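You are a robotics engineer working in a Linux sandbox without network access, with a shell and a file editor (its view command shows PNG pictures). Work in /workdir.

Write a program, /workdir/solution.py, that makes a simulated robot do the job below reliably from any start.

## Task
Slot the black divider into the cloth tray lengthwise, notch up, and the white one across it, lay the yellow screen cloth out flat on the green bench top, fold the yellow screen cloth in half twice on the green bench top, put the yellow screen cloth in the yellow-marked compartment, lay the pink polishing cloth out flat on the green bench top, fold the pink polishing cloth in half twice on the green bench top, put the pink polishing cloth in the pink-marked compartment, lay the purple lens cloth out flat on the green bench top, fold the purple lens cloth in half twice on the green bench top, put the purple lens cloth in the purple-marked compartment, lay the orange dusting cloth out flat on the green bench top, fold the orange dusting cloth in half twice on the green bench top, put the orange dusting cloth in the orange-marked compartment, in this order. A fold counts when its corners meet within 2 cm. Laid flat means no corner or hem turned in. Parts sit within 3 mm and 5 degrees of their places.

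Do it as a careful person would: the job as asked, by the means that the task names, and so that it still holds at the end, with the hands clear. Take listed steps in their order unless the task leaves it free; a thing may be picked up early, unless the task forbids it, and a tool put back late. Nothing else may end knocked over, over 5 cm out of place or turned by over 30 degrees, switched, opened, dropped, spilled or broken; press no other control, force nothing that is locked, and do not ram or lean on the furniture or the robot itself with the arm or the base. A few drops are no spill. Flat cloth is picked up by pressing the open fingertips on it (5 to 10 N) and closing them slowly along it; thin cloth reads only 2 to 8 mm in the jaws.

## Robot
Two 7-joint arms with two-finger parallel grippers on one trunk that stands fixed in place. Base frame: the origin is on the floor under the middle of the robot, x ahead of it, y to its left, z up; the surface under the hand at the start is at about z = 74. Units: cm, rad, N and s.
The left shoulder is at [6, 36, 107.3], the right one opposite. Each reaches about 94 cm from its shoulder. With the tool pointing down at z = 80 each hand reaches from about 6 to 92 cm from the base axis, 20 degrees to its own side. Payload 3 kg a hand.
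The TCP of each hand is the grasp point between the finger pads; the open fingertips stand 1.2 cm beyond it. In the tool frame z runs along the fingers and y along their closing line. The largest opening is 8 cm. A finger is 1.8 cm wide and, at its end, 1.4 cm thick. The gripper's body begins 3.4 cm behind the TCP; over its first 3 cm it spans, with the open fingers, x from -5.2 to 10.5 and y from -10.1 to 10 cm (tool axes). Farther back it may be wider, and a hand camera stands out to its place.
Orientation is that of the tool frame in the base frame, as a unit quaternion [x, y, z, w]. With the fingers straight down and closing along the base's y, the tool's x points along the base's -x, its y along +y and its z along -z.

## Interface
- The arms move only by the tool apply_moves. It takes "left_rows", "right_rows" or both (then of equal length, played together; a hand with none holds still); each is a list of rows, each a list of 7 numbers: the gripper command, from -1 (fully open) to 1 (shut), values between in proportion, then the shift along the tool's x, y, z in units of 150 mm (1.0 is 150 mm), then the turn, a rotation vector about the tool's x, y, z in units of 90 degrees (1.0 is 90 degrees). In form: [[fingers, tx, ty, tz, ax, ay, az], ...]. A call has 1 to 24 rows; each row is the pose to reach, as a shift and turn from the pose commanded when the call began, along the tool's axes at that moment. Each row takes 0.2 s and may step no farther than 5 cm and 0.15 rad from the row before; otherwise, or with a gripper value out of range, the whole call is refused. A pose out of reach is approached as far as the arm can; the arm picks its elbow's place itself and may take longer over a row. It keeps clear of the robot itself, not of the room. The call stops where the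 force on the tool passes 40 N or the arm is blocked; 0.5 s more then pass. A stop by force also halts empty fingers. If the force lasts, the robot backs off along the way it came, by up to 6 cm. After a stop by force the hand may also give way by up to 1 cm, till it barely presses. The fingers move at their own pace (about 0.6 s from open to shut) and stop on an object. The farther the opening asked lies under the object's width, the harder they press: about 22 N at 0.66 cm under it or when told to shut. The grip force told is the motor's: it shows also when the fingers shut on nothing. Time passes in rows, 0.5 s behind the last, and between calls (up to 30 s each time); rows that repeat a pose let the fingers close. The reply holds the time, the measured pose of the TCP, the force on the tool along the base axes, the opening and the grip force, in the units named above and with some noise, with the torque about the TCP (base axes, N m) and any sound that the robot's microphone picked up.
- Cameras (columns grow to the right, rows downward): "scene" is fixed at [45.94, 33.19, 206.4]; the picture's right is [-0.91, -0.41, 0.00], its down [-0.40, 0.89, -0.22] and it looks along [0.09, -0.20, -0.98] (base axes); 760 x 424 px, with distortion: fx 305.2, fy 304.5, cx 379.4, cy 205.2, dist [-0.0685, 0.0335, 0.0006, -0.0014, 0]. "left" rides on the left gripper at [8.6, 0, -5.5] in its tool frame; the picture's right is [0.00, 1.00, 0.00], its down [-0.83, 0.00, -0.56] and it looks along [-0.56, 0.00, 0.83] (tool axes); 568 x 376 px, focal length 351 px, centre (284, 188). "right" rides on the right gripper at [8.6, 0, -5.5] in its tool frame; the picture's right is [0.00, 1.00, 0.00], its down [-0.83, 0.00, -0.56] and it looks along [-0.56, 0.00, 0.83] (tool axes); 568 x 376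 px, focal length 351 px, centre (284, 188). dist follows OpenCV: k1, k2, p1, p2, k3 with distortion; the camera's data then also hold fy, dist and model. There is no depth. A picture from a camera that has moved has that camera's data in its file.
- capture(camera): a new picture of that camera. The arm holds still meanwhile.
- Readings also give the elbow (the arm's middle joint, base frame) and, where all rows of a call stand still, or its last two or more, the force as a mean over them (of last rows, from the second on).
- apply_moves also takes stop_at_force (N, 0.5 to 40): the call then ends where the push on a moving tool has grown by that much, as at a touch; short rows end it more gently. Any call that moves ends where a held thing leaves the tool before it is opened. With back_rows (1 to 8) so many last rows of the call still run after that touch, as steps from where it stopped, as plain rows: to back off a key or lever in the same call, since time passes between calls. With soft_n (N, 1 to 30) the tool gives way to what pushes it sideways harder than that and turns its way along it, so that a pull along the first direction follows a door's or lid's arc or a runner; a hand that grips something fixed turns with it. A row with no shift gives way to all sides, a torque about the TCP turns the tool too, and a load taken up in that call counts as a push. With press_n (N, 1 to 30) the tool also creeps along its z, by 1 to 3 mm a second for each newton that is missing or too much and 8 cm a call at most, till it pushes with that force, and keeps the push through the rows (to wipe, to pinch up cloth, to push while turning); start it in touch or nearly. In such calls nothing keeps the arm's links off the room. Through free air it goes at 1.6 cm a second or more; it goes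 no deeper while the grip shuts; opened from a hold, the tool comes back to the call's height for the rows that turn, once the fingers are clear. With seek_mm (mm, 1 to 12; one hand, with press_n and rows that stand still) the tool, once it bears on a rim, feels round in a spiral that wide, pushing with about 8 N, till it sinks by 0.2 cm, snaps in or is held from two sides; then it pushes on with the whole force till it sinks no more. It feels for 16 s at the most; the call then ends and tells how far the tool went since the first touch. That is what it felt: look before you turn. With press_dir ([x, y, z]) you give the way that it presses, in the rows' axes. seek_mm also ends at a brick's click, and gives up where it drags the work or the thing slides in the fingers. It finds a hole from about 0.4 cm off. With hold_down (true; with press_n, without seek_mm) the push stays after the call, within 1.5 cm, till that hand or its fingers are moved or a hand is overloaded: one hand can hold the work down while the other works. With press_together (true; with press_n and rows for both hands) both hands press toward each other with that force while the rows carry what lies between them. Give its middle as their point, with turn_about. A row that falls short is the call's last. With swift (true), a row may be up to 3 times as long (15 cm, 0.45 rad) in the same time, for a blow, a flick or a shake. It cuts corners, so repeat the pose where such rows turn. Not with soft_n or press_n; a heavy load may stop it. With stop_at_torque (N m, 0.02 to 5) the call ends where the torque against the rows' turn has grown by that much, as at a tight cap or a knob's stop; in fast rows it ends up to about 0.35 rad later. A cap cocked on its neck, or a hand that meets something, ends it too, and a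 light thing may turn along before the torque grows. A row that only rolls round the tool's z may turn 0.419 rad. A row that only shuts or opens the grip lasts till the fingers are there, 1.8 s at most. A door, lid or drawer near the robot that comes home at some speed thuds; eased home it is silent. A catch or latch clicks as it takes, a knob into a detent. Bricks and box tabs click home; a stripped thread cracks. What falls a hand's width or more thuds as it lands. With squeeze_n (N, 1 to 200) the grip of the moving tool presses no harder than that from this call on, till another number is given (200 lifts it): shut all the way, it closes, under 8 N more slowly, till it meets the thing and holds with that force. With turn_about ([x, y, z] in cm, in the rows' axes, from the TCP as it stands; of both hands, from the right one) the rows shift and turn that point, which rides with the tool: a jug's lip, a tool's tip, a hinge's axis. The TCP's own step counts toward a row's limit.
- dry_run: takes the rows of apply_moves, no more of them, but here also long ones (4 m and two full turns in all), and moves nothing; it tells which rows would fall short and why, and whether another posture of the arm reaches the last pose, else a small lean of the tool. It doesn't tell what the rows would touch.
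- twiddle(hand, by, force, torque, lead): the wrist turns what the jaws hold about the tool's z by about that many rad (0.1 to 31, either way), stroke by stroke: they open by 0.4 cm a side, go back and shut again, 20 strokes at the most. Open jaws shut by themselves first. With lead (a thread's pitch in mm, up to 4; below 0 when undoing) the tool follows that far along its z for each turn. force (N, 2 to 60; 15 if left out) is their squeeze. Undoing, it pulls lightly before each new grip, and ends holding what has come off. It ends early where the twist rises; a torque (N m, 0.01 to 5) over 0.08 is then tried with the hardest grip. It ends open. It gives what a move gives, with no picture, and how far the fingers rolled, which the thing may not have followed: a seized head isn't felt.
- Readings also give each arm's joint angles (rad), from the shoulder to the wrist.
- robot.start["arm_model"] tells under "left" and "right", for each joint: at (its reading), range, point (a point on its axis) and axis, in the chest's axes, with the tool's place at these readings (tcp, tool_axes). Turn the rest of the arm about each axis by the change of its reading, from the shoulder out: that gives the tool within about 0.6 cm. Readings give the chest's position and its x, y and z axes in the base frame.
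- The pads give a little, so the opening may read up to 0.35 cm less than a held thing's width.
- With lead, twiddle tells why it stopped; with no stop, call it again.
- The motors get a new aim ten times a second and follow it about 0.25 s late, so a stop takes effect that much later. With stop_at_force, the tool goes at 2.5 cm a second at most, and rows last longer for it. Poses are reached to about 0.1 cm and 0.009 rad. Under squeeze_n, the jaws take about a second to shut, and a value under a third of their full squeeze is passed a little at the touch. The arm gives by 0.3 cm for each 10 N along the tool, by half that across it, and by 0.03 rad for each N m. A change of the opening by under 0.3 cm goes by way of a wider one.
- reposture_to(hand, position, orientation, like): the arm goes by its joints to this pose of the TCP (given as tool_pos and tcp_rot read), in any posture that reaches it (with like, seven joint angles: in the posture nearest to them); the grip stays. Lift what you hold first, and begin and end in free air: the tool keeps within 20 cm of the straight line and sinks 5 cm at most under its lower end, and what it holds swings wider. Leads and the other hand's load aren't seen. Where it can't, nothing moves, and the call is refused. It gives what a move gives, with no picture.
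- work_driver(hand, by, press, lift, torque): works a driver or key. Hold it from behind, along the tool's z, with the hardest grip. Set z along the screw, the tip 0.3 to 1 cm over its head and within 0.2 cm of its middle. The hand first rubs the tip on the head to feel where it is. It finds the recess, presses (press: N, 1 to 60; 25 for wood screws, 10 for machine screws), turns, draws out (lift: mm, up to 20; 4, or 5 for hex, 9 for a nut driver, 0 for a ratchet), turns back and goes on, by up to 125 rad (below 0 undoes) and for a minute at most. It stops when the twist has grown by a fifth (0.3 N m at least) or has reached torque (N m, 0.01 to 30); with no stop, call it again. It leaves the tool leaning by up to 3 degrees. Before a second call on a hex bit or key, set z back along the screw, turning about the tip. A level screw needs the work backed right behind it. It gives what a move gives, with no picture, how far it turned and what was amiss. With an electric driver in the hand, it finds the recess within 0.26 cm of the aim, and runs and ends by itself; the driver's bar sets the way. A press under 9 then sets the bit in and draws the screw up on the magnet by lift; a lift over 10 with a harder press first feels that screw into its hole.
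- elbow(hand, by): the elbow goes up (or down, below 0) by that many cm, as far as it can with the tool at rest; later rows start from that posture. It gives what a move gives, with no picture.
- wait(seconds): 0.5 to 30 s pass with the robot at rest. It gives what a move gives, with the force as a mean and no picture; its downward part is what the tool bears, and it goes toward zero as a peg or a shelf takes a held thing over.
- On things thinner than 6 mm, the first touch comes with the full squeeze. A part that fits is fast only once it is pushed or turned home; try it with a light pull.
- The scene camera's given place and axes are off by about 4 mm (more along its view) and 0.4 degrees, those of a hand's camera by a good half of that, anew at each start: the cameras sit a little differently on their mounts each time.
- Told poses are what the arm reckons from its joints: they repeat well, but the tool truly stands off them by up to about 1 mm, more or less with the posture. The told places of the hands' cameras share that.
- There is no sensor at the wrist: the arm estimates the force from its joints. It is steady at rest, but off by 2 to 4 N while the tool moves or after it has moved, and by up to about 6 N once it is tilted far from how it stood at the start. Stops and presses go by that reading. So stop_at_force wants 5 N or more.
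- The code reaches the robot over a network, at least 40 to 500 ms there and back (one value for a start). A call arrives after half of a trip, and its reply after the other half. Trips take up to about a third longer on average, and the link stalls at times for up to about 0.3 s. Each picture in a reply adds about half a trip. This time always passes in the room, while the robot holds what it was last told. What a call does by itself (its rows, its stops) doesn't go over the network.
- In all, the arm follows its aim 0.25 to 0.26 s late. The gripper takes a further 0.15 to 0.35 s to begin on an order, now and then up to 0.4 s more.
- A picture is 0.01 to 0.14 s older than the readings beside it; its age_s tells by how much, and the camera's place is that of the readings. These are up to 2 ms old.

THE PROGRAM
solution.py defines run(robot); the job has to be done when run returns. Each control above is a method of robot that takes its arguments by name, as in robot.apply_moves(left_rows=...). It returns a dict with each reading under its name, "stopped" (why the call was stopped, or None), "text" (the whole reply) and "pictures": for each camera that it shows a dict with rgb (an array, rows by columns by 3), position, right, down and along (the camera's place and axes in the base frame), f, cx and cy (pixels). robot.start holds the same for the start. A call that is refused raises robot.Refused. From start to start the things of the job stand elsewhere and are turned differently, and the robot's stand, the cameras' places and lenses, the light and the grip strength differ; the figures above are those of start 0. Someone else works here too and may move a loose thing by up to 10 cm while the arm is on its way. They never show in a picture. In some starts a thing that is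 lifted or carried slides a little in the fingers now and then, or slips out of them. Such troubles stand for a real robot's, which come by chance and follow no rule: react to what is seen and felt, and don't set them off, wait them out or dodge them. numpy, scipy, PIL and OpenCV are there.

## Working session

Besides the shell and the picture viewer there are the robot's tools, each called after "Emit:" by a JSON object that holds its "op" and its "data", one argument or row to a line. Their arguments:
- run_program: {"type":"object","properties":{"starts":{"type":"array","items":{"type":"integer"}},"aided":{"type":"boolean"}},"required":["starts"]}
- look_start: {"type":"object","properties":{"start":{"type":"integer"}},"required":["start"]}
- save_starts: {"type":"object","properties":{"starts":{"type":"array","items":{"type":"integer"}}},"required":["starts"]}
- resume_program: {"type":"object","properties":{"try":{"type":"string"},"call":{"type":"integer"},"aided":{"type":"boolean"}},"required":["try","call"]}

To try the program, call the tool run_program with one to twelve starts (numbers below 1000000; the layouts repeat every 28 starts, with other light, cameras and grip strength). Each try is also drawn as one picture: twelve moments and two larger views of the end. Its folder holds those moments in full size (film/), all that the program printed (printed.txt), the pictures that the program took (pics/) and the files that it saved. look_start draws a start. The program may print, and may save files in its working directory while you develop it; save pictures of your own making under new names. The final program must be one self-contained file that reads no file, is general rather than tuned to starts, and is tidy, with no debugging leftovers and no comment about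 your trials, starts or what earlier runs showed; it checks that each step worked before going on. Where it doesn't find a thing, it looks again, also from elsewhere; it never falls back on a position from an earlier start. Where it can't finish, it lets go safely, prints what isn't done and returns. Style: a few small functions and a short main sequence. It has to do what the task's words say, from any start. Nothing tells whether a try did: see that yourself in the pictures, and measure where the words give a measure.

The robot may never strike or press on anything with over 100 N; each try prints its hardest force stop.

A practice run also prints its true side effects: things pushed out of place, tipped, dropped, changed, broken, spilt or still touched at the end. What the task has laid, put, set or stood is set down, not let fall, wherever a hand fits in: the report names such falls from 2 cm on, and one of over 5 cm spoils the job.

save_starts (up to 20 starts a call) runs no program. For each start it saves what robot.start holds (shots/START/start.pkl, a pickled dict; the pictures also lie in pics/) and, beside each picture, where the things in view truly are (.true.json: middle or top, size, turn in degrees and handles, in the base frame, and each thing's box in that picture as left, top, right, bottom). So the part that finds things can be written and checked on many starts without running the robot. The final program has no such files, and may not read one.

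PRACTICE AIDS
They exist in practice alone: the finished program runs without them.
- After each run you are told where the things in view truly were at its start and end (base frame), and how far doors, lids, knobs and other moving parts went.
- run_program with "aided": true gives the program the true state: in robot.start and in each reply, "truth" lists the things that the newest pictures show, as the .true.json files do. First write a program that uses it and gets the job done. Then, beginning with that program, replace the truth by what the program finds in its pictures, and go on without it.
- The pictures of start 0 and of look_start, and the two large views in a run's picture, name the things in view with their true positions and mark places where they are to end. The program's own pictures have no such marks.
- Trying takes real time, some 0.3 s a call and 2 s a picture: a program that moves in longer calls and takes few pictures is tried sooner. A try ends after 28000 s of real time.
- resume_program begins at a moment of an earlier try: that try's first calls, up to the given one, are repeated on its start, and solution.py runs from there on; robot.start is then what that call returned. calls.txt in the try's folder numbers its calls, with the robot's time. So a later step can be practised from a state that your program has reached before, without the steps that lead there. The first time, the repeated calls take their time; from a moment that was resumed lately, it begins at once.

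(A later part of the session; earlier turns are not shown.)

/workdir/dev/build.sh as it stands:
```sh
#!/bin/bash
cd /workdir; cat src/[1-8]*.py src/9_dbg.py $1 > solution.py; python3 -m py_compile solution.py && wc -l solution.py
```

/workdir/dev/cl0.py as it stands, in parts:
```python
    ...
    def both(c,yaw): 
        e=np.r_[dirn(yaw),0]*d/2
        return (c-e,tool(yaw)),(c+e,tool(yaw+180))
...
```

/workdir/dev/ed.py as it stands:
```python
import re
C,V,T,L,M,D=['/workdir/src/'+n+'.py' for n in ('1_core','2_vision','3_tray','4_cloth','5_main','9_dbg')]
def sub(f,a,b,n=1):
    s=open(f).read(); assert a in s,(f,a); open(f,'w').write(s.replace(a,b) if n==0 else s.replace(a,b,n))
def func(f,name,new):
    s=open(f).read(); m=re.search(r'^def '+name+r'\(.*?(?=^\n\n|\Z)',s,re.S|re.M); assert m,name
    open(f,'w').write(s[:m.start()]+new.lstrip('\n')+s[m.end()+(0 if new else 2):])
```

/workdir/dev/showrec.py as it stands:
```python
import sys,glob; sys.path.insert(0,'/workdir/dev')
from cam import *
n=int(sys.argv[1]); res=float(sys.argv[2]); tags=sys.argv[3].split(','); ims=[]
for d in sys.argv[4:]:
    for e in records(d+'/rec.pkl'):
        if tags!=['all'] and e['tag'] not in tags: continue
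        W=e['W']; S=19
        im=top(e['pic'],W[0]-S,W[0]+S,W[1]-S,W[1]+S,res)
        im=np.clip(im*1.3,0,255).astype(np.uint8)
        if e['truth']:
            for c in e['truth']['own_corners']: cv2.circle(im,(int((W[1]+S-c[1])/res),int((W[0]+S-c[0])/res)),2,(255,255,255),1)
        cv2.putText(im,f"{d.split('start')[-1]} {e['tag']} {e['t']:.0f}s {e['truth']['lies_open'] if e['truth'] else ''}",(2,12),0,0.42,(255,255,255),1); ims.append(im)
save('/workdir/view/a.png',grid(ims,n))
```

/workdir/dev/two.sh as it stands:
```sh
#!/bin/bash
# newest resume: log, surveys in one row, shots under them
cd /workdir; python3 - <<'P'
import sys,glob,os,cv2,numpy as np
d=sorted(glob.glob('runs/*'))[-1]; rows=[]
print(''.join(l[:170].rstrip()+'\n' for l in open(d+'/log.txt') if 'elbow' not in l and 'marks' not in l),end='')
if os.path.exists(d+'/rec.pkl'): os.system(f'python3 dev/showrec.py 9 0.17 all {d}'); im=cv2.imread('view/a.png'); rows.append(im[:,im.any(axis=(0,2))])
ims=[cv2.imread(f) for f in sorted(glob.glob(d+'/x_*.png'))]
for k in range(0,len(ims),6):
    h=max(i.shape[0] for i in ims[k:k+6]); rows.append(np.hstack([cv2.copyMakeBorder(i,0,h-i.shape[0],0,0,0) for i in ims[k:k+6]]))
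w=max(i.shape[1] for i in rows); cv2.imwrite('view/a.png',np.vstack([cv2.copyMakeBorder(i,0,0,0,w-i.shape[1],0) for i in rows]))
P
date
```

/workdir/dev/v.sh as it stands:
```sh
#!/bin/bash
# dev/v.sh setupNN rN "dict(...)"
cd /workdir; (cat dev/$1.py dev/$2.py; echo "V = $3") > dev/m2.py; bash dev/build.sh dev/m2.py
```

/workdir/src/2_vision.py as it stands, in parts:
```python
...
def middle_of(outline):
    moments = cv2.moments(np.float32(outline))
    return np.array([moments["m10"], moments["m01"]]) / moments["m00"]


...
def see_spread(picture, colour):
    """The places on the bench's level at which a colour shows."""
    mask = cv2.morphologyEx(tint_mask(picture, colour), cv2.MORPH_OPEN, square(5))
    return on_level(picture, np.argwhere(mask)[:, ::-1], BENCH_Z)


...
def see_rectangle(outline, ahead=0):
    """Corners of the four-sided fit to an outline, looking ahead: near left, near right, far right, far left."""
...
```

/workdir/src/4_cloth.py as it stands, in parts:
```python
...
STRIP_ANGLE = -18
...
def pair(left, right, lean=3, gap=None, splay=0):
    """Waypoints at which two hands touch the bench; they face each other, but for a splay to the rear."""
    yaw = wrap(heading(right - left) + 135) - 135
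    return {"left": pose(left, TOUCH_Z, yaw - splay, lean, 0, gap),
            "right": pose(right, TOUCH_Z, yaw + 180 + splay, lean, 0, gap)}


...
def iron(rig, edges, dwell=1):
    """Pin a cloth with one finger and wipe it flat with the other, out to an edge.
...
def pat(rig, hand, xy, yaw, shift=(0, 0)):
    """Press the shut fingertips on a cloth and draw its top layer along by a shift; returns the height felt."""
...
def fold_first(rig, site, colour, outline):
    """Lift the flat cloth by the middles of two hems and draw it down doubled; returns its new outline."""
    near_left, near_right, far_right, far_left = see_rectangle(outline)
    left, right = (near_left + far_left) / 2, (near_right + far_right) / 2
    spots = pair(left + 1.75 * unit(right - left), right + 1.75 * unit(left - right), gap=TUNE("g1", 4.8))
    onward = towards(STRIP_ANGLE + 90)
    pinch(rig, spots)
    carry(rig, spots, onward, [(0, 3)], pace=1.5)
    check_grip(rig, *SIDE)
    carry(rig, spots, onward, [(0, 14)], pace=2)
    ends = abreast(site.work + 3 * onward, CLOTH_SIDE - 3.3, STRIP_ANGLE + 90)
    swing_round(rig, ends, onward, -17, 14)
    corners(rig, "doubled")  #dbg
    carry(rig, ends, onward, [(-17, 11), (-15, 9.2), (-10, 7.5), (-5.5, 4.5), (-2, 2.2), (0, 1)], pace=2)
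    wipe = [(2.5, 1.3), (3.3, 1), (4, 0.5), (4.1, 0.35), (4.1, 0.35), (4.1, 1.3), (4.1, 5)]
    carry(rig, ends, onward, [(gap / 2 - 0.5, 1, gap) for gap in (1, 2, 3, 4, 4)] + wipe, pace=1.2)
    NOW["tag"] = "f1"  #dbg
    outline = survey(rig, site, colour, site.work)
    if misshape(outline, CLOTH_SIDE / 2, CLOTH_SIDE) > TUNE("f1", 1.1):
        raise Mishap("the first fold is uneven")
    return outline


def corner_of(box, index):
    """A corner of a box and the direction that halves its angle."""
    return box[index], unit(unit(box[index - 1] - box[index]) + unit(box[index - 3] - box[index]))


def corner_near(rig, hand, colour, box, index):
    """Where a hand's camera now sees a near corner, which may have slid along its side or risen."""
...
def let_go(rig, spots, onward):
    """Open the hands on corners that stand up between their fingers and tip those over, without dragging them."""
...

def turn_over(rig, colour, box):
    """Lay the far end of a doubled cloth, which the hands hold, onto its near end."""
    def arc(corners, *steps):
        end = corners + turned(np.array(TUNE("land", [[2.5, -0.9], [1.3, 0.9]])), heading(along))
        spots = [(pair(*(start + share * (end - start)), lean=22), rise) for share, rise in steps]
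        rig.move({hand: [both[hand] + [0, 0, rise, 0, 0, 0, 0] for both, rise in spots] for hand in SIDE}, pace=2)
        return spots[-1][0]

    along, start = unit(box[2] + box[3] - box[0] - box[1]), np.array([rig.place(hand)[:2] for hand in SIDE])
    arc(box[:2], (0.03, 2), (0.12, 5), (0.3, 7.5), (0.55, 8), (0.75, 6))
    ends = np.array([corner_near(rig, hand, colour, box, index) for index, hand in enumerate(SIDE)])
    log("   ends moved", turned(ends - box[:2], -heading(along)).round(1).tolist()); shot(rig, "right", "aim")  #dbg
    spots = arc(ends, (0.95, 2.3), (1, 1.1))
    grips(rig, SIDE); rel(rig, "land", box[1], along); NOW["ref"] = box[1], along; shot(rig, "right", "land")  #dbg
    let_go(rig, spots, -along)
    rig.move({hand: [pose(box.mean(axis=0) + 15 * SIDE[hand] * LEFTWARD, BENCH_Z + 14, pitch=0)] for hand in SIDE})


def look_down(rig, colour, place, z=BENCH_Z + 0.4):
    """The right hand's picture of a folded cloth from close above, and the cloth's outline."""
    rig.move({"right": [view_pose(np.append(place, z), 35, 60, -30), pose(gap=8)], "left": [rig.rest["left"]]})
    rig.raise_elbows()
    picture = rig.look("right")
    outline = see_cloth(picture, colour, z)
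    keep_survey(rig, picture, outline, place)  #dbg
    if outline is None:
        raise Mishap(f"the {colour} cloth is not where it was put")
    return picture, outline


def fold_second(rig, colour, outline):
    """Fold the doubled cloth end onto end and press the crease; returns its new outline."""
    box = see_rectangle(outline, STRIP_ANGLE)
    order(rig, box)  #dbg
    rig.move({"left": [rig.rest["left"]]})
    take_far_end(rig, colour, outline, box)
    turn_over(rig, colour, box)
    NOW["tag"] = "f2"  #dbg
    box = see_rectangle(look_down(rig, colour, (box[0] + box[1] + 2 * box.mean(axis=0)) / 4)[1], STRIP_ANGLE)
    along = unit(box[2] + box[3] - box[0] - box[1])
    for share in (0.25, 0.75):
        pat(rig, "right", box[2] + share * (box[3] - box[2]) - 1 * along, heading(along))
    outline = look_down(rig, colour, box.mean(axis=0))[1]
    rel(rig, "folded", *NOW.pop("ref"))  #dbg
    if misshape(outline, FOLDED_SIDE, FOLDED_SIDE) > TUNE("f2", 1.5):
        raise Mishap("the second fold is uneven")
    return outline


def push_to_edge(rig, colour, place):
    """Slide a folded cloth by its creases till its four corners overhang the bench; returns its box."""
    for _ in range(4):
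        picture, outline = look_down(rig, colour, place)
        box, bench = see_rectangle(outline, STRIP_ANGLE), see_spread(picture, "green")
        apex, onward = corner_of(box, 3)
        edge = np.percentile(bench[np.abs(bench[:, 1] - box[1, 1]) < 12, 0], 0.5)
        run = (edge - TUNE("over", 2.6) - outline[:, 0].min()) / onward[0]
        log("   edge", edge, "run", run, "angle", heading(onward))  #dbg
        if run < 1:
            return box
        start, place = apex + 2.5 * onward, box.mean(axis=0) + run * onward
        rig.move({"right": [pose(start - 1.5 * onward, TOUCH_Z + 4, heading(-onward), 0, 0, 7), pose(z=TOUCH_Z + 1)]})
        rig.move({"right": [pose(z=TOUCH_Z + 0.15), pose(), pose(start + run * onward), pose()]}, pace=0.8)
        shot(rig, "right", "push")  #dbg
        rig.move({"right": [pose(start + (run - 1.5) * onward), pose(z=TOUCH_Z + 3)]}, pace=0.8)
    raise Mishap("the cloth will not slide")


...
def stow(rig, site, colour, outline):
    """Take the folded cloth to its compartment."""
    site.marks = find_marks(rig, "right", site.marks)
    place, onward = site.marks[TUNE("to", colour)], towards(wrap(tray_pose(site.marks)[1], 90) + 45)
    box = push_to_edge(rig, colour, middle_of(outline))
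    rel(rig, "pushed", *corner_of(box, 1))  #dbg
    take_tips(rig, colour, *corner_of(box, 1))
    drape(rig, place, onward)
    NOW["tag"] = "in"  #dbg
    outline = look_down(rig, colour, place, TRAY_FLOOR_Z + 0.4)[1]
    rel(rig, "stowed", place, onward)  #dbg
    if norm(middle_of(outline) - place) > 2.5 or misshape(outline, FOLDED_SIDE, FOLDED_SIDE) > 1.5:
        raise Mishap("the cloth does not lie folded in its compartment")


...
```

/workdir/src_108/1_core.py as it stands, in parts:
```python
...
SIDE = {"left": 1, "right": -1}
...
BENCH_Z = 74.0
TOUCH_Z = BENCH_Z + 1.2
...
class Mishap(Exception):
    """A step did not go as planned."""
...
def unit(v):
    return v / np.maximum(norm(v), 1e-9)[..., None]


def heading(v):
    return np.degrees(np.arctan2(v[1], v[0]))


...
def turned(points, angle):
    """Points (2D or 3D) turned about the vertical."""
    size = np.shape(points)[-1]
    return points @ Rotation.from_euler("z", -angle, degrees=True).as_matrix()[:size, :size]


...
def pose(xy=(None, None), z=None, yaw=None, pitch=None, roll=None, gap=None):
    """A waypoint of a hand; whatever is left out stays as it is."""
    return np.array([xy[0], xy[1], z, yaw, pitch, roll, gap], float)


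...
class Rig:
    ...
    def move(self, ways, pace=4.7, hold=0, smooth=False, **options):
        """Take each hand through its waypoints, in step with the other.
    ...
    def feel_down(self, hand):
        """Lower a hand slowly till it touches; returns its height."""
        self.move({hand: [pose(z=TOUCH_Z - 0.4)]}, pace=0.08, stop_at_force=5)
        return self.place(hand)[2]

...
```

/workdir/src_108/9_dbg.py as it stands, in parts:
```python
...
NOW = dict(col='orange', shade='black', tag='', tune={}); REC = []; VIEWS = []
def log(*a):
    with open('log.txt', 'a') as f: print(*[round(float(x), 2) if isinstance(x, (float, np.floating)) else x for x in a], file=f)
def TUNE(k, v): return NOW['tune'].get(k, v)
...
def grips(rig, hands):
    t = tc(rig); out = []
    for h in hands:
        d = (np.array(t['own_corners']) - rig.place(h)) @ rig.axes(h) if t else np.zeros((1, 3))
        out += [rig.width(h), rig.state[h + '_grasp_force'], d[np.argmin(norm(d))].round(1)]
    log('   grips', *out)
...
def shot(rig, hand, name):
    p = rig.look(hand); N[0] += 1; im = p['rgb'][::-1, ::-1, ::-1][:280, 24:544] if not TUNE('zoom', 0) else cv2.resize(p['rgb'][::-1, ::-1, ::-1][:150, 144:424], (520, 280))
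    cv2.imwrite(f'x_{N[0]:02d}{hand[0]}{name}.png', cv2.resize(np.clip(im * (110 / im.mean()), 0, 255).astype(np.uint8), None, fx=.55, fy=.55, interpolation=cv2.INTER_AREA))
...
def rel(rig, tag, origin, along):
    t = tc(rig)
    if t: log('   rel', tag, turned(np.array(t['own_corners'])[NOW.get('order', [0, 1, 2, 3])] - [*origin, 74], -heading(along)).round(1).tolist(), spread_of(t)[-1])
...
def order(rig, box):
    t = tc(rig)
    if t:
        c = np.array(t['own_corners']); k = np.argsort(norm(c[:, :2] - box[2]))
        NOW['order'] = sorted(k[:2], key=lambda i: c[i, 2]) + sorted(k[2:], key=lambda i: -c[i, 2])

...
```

View /workdir/view/a.png

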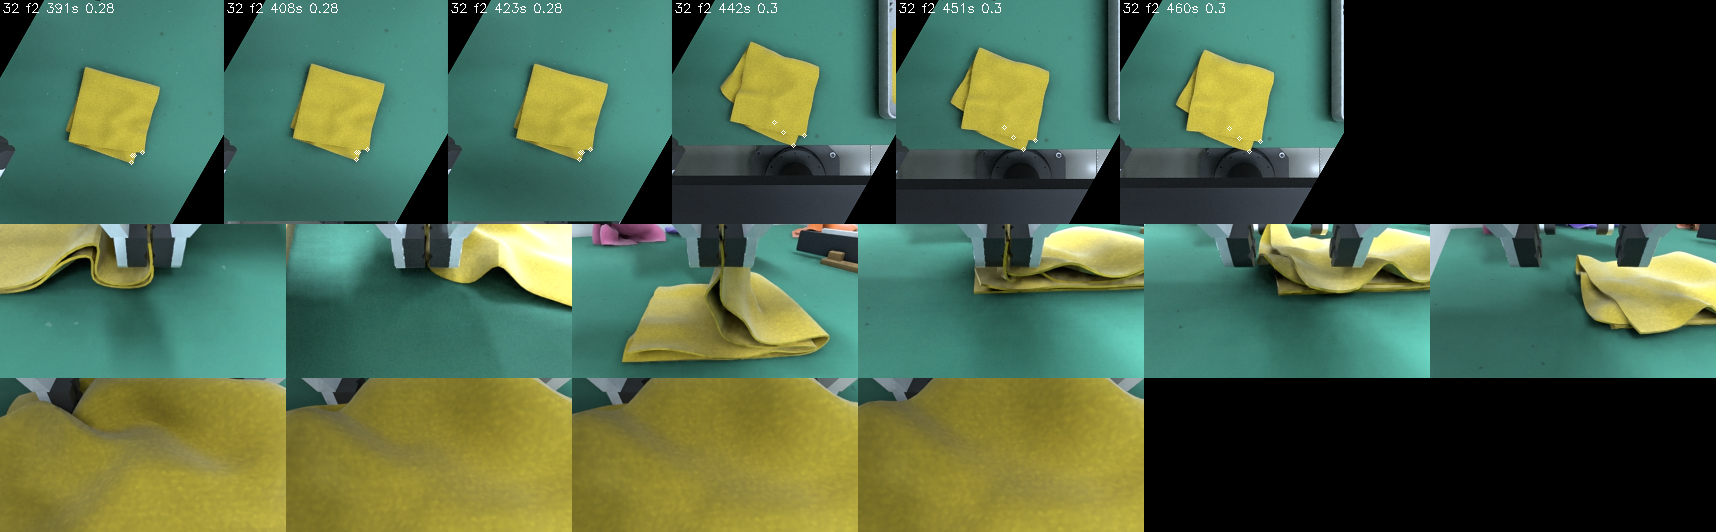

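```bash
cd /workdir && cp -r src src_111
cat > /tmp/e.py <<'E'
exec(open('dev/ed.py').read())
func(L,'push_to_edge','')
func(L,'turn_over','''def turn_over(rig, colour, box):
    """Lay the far end of a doubled cloth, which the hands hold, onto its near end."""
    def arc(hands, corner, *steps):
        end = [box[0], corner] + turned(np.array(TUNE("land", [[2.5, -0.9], [1.5, 0.9]])), heading(along))
        spots = [(pair(*(start + share * (end - start)), lean=22), share, rise) for share, rise in steps]
        rig.move({hand: [both[hand] + [0, 0, rise, 0, 0, -24 * share * (hand == "left"), 0] for both, share, rise in spots]
                  for hand in hands}, pace=2)
        return spots[-1][0]

    along, start = unit(box[2] + box[3] - box[0] - box[1]), np.array([rig.place(hand)[:2] for hand in SIDE])
    arc(SIDE, box[1], (0.03, 2), (0.12, 5), (0.3, 7.5), (0.55, 8), (0.75, 6))
    corner = corner_near(rig, "right", colour, box, 1)
    log("   end moved", turned(corner - box[1], -heading(along)).round(1).tolist()); shot(rig, "right", "aim")  #dbg
    away = arc(SIDE, corner, (0.88, 3.5))["left"][:2] + 6 * turned(along, 90)
    rig.move({"left": [pose(gap=3), pose(), pose(away, TOUCH_Z + 6), pose(away + 15 * along, BENCH_Z + 16, roll=0)]}, pace=3)
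    shot(rig, "right", "alone")  #dbg
    spot = arc(["right"], corner, (0.96, 2), (1, 1.1))["right"]
    grips(rig, ["right"]); rel(rig, "land", box[1], along); NOW["ref"] = box[1], along; shot(rig, "right", "land")  #dbg
    let_go(rig, {"right": spot}, -along)


def draw_to_edge(rig, colour, outline):
    """Draw a doubled cloth lengthwise till its near corners overhang the bench; returns its new outline."""
    place = middle_of(outline)
    for _ in range(4):
        picture, outline = look_down(rig, colour, place - [4, 0])
        box, bench = see_rectangle(outline, STRIP_ANGLE), see_spread(picture, "green")
        along = unit(box[2] + box[3] - box[0] - box[1])
        edge = np.percentile(bench[np.abs(bench[:, 1] - box[1, 1]) < 12, 0], 0.5)
        run = (box[1, 0] - edge + TUNE("over", 3.2)) / along[0]
        log("   edge", edge, "run", run, "angle", heading(along)); order(rig, box); rel(rig, "at", box[1], along)  #dbg
        if run < 0.7:
            return outline
        pat(rig, "right", (box[0] + box[1]) / 2 + TUNE("lead", 4.2) * along, heading(along), -run * along, 7.8)
        place = box.mean(axis=0) - run * along
    raise Mishap("the cloth will not slide")
''')
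func(L,'pat','''def pat(rig, hand, xy, yaw, shift=(0, 0), gap=0.2):
    """Press the fingertips on a cloth and draw it along by a shift."""
    rig.move({hand: [pose(xy, TOUCH_Z + 5, yaw, 0, 0, gap), pose(z=TOUCH_Z + 1.4)]}, pace=3, hold=1)
    z = rig.feel_down(hand)
    rig.move({hand: [pose(z=z - TUNE("pz", 0.08)), pose(xy + shift), pose()]}, pace=0.5)
    if gap > 1: log("   pat", z, rig.state[hand + "_force"]); shot(rig, hand, "pat")  #dbg
    rig.move({hand: [pose(z=z + 0.5), pose(z=TOUCH_Z + 5)]})
''')
sub(L,'''    box = see_rectangle(outline, STRIP_ANGLE)
    order(rig, box)  #dbg
    rig.move({"left": [rig.rest["left"]]})
''','''    NOW["tag"] = "f1"  #dbg
    outline = draw_to_edge(rig, colour, outline)
    box = see_rectangle(outline, STRIP_ANGLE)
''')
sub(L,'''        pat(rig, "right", box[2] + share * (box[3] - box[2]) - 1 * along, heading(along))
''','''        pat(rig, "right", box[2] + share * (box[3] - box[2]) - 1 * along, heading(along))
    rel(rig, "patted", *NOW["ref"])  #dbg
    iron(rig, {"right": corner_of(box, 1)})
''')
sub(L,'''    box = push_to_edge(rig, colour, middle_of(outline))
''','''    box = see_rectangle(look_down(rig, colour, middle_of(outline))[1], STRIP_ANGLE)
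''')
E
python3 /tmp/e.py; cat dev/t1.py | head -30; sed -n 1,80p dev/mock.py
```

```text
exec(open('/workdir/dev/mock.py').read())
Mock.elbow=lambda s,hand,by: s.s
H=[e for s in (1,3) for e in pickle.load(open(f'/workdir/runs/012_start{s}/hang.pkl','rb'))]
shapes=[]
for e in H:
    sh=np.mgrid[-13:13:0.3,-13:13:0.3,-36:-4:0.3].reshape(3,-1).T; g=np.r_[HANG_AXIS,HANG_Z]
    miss=[]
    for i,turn in ((1,-60),(2,-30),(4,30),(6,90)):
        p=e['views'][i]['pic']; m=cv2.drawContours(np.zeros((376,568),np.uint8),[max(contours(tint_mask(p,'yellow',True)),key=cv2.contourArea)],0,1,-1)
        miss.append(beside(p,m,g+turned(sh,-SIDE[e['holder']]*turn)))
    a,b=np.sort(miss,0).swapaxes(0,1); miss=np.maximum(a[-2],b[-1])
    mg=miss[np.argmin(sh[:,2]+3*miss)]+.3; shapes.append((sh[miss<mg],mg))
def box(x0,x1,y0,y1):
    c=np.array([[x0,y0],[x1,y0],[x1,y1],[x0,y1],[x0,y0]]); return np.float32(np.vstack([np.linspace(c[i],c[i+1],100) for i in range(4)]))
real_shape=hanging_shape; lying_corner=lambda rig,h,c,o: rig.place(h)[:2]-6*towards(STRIP_ANGLE)
for off in (-10,0,10):
    print('off',off); rig=Rig(Mock()); tray=np.array([45,-31.+off]); marks=dict(zip(COLOURS,tray+np.array([[-8.7,8.2],[8.7,8.2],[-8.7,-8.2],[8.7,-8.2]])))
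    site=Site(marks); y=site.work[1]; see_marks=lambda p: marks; shot=lambda *a:0
    seq=[shapes[0],shapes[1]] if off else [shapes[0],shapes[0],shapes[1]]
    hanging_mask=lambda p,c: np.ones((376,568),np.uint8); beside=lambda p,m,x: np.array([10.*(x[:,2]<HANG_Z+seq[0][0][:,2].min())]*2)
    hanging_shape=lambda *a: (real_shape(*a),seq.pop(0))[1]
    def rb(c,l,w,a): return np.float32(c+turned(box(-l/2,l/2,-w/2,w/2),a))
    W=site.work; m=marks['purple']; O=[box(50,63,off+35,off+50),rb(W+[2,0],14,25,0),rb(W,25,25,0),rb(W,25,12.8,STRIP_ANGLE),rb(W-6*towards(STRIP_ANGLE),12.8,12.8,STRIP_ANGLE),rb(m,12.8,12.8,0)]
    see_cloth=lambda p,c,*a: O.pop(0) if c=='purple' else None
    do_cloth(rig,site,'purple'); set_down(rig,site); print(rig.state['t'])
"""Kinematic stand-in: checks row limits, reach and Python errors of the motion routines."""
import sys,pickle,os; sys.path.insert(0,'/workdir/dev')
import kin, cam
from clear import clear
import numpy as np
from scipy.spatial.transform import Rotation as Rot
class Mock:
    class Refused(Exception): pass
    def __init__(s):
        s.start=pickle.load(open('/workdir/shots/0/start.pkl','rb')); s.s={k:v for k,v in s.start.items() if k!='pictures'}; s.s['text']=''; s.pics=[]
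    def apply_moves(s,**k):
        st=dict(s.s)
        for h in ('left','right'):
            rows=k.get(h+'_rows')
            if rows is None: continue
            assert 1<=len(rows)<=24; n=len(rows)
            p0=np.array(st[h+'_tool_pos']); R0=Rot.from_quat(st[h+'_tcp_rot']).as_matrix(); p,R=p0,R0; q=st[h+'_joint angles']; worst=0
            for r in rows:
                assert np.isfinite(r).all()
                p2=p0+R0@np.array(r[1:4])*15; R2=R0@Rot.from_rotvec(np.array(r[4:])*np.pi/2).as_matrix()
                assert np.linalg.norm(p2-p)<5 and Rot.from_matrix(R.T@R2).magnitude()<0.15,(p2-p,Rot.from_matrix(R.T@R2).magnitude())
                p,R=p2,R2; q,e=kin.ik(h,q,p,R); worst=max(worst,e)
            if worst>0.3: print('  short',h,round(worst,1),p,q,[f.function for f in __import__('inspect').stack()[4:6]])
            st[h+'_tool_pos']=p; st[h+'_tcp_rot']=Rot.from_matrix(R).as_quat(); st[h+'_joint angles']=q; st[h+'_width']=max(0.2,4*(1-rows[-1][0]))
        c=clear(st['left_joint angles'],st['right_joint angles']); Q=np.array([st['left_joint angles'],st['right_joint angles']])
        if c<18.5 or Q[:,3].max()>2.92 or Q[:,3].min()<.75 or abs(Q[:,2]).max()>1.3: print('  tight %.0f'%c,Q[:,:4].ravel(),st['left_tool_pos'].round(),st['right_tool_pos'].round(),[f.function for f in __import__('inspect').stack()[3:6]])
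        st['t']=round(st['t']+0.2*n+0.8,1); st['stopped']=None; s.s=st; return st
    def reposture_to(s,hand,position,orientation,like):
        st=dict(s.s); q,e=kin.ik(hand,like,np.array(position),Rot.from_quat(orientation).as_matrix(),100); st[hand+'_joint angles']=q; st['t']+=3; s.s=st; return st
    def capture(s,camera): return {'pictures':{camera:s.pics.pop(0) if s.pics else s.start['pictures'][camera]}}
os.chdir('/tmp'); exec(open('/workdir/solution.py').read())
```

```bash
cd /workdir && bash dev/v.sh setup32 r16 "dict(f1=2,f2=3,to='orange')"
```

```text
1359 solution.py
```

Emit:
{"op": "resume_program", "data": {
  "try": "046_start32",
  "call": 134,
  "aided": true
}}

```text
start 32: the program ran to its end; ended at 409 s after 33 calls; force stops 0; side effects: none; picture: runs/112_start32/film.png
truly, at the start (base frame, cm): black divider middle [68.6, 5.7, 76.5], turned -80.0 degrees; white divider middle [73.8, 6.6, 76.5], turned -80.0 degrees; yellow screen cloth middle [35.2, 27.4, 75.7], its own corners [[38.9, 26.5, 74.1], [34.3, 35.1, 74.1], [31.3, 21.8, 74.6], [36.6, 16.1, 74.2]], 22% lying open; green bench top top [63.0, 2.5, 74.0], turned 90.0 degrees; yellow-marked compartment top [36.3, -22.8, 74.4], turned -90.0 degrees; pink polishing cloth middle [37.8, 51.6, 75.8], its own corners [[39.9, 44.9, 74.1], [32.3, 53.0, 74.1], [33.4, 63.5, 74.1], [42.4, 48.2, 74.2]], 38% lying open; pink-marked compartment top [53.7, -22.8, 74.4], turned -90.0 degrees; purple lens cloth middle [59.2, 52.7, 75.5], its own corners [[61.9, 57.5, 74.1], [56.0, 63.1, 74.1], [49.4, 58.6, 75.8], [58.7, 49.1, 74.1]], 38% lying open; purple-marked compartment top [36.3, -39.2, 74.4], turned -90.0 degrees; orange dusting cloth middle [64.5, 19.1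, 77.4], its own corners [[62.5, 12.9, 74.9], [57.1, 19.4, 74.1], [61.9, 18.4, 78.7], [74.6, 16.9, 77.0]], 23% lying open; orange-marked compartment top [53.7, -39.2, 74.4], turned -90.0 degrees; divider stand middle [71.2, 6.1, 75.0], turned -80.0 degrees; cloth tray middle [45.0, -31.0, 76.0], turned -90.0 degrees
truly, at the end (base frame, cm): black divider middle [68.6, 5.7, 76.5], turned -80.0 degrees; white divider middle [73.8, 6.6, 76.5], turned -80.0 degrees; yellow screen cloth middle [31.0, 12.2, 74.1], its own corners [[37.7, 1.4, 74.2], [46.5, 10.9, 74.1], [23.3, 7.5, 74.1], [21.6, 11.4, 66.0]], 48% lying open; green bench top top [63.0, 2.5, 74.0], turned 90.0 degrees; yellow-marked compartment top [36.3, -22.8, 74.4], turned -90.0 degrees; pink polishing cloth middle [37.8, 51.6, 75.8], its own corners [[39.9, 44.9, 74.1], [32.3, 53.0, 74.1], [33.4, 63.5, 74.1], [42.4, 48.2, 74.2]], 38% lying open; pink-marked compartment top [53.7, -22.8, 74.4], turned -90.0 degrees; purple lens cloth middle [59.2, 52.7, 75.5], its own corners [[61.9, 57.5, 74.1], [56.0, 63.1, 74.1], [49.4, 58.6, 75.8], [58.7, 49.1, 74.1]], 38% lying open; purple-marked compartment top [36.3, -39.2, 74.4], turned -90.0 degrees; orange dusting cloth middle [84.3, 33.4, 76.1], its own corners [[79.6, 31.6, 74.1], [77.7, 32.6, 74.1], [78.4, 37.2, 74.2], [85.6, 31.7, 74.1]], 25% lying open; orange-marked compartment top [53.7, -39.2, 74.4], turned -90.0 degrees; divider stand middle [71.2, 6.1, 75.0], turned -80.0 degrees
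```

```bash
cd /workdir && bash dev/two.sh
```

```text
 survey yellow f1 t 346.4 area 310 (0.52, 75.2) [ 0.5  1.1 24.7 25.2 25.2 25.7]
   edge 23.17 run 14.58 angle -17.17
   rel at [[25.2, 0.1, 0.1], [25.6, 0.0, 0.4], [0.5, 0.2, 0.9], [-0.0, 0.8, 0.1]] 25.7
   pat 75.48 [3.4, 0.2, 3.0]
 survey yellow f1 t 369.5 area 324 (0.53, 76.6) [ 5.2  6.2 19.9 24.  25.2 29.2]
   edge 23.17 run 0.88 angle -9.19
   rel at [[25.5, -1.3, 0.1], [29.5, 3.4, 0.3], [0.4, 0.9, 0.3], [5.6, 0.6, 0.1]] 29.2
   pat 75.46 [3.2, -0.1, 4.1]
 survey yellow f1 t 383.0 area 329 (0.54, 76.6) [ 5.7  7.  19.5 24.  25.2 29.6]
   edge 23.2 run 3.87 angle -10.05
   rel at [[21.9, -1.6, 0.1], [26.3, 3.9, 0.3], [-3.1, 1.0, 0.2], [2.5, 0.6, 0.1]] 29.6
   pat 75.47 [3.9, -1.2, 2.6]
 survey yellow f1 t 397.6 area 302 (0.52, 76.7) [ 6.   8.6 18.7 23.  24.  27.8]
   edge 23.25 run 4.38 angle -6.82
   rel at [[18.0, -1.9, 0.1], [23.2, 5.0, 0.3], [-0.5, 0.8, 0.1], [-4.1, 2.2, -4.4]] 27.8
   pat 75.46 [1.5, 0.0, -0.8]
ine 1353, in run
    outline = fold_second(rig, colour, outline)
  File "solution.py", line 1125, in fold_second
    outline = draw_to_edge(rig, colour, outline)
  File "solution.py", line 1107, in draw_to_edge
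    raise Mishap("the cloth will not slide")
<run_path>.Mishap: the cloth will not slide

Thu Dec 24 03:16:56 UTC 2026
```

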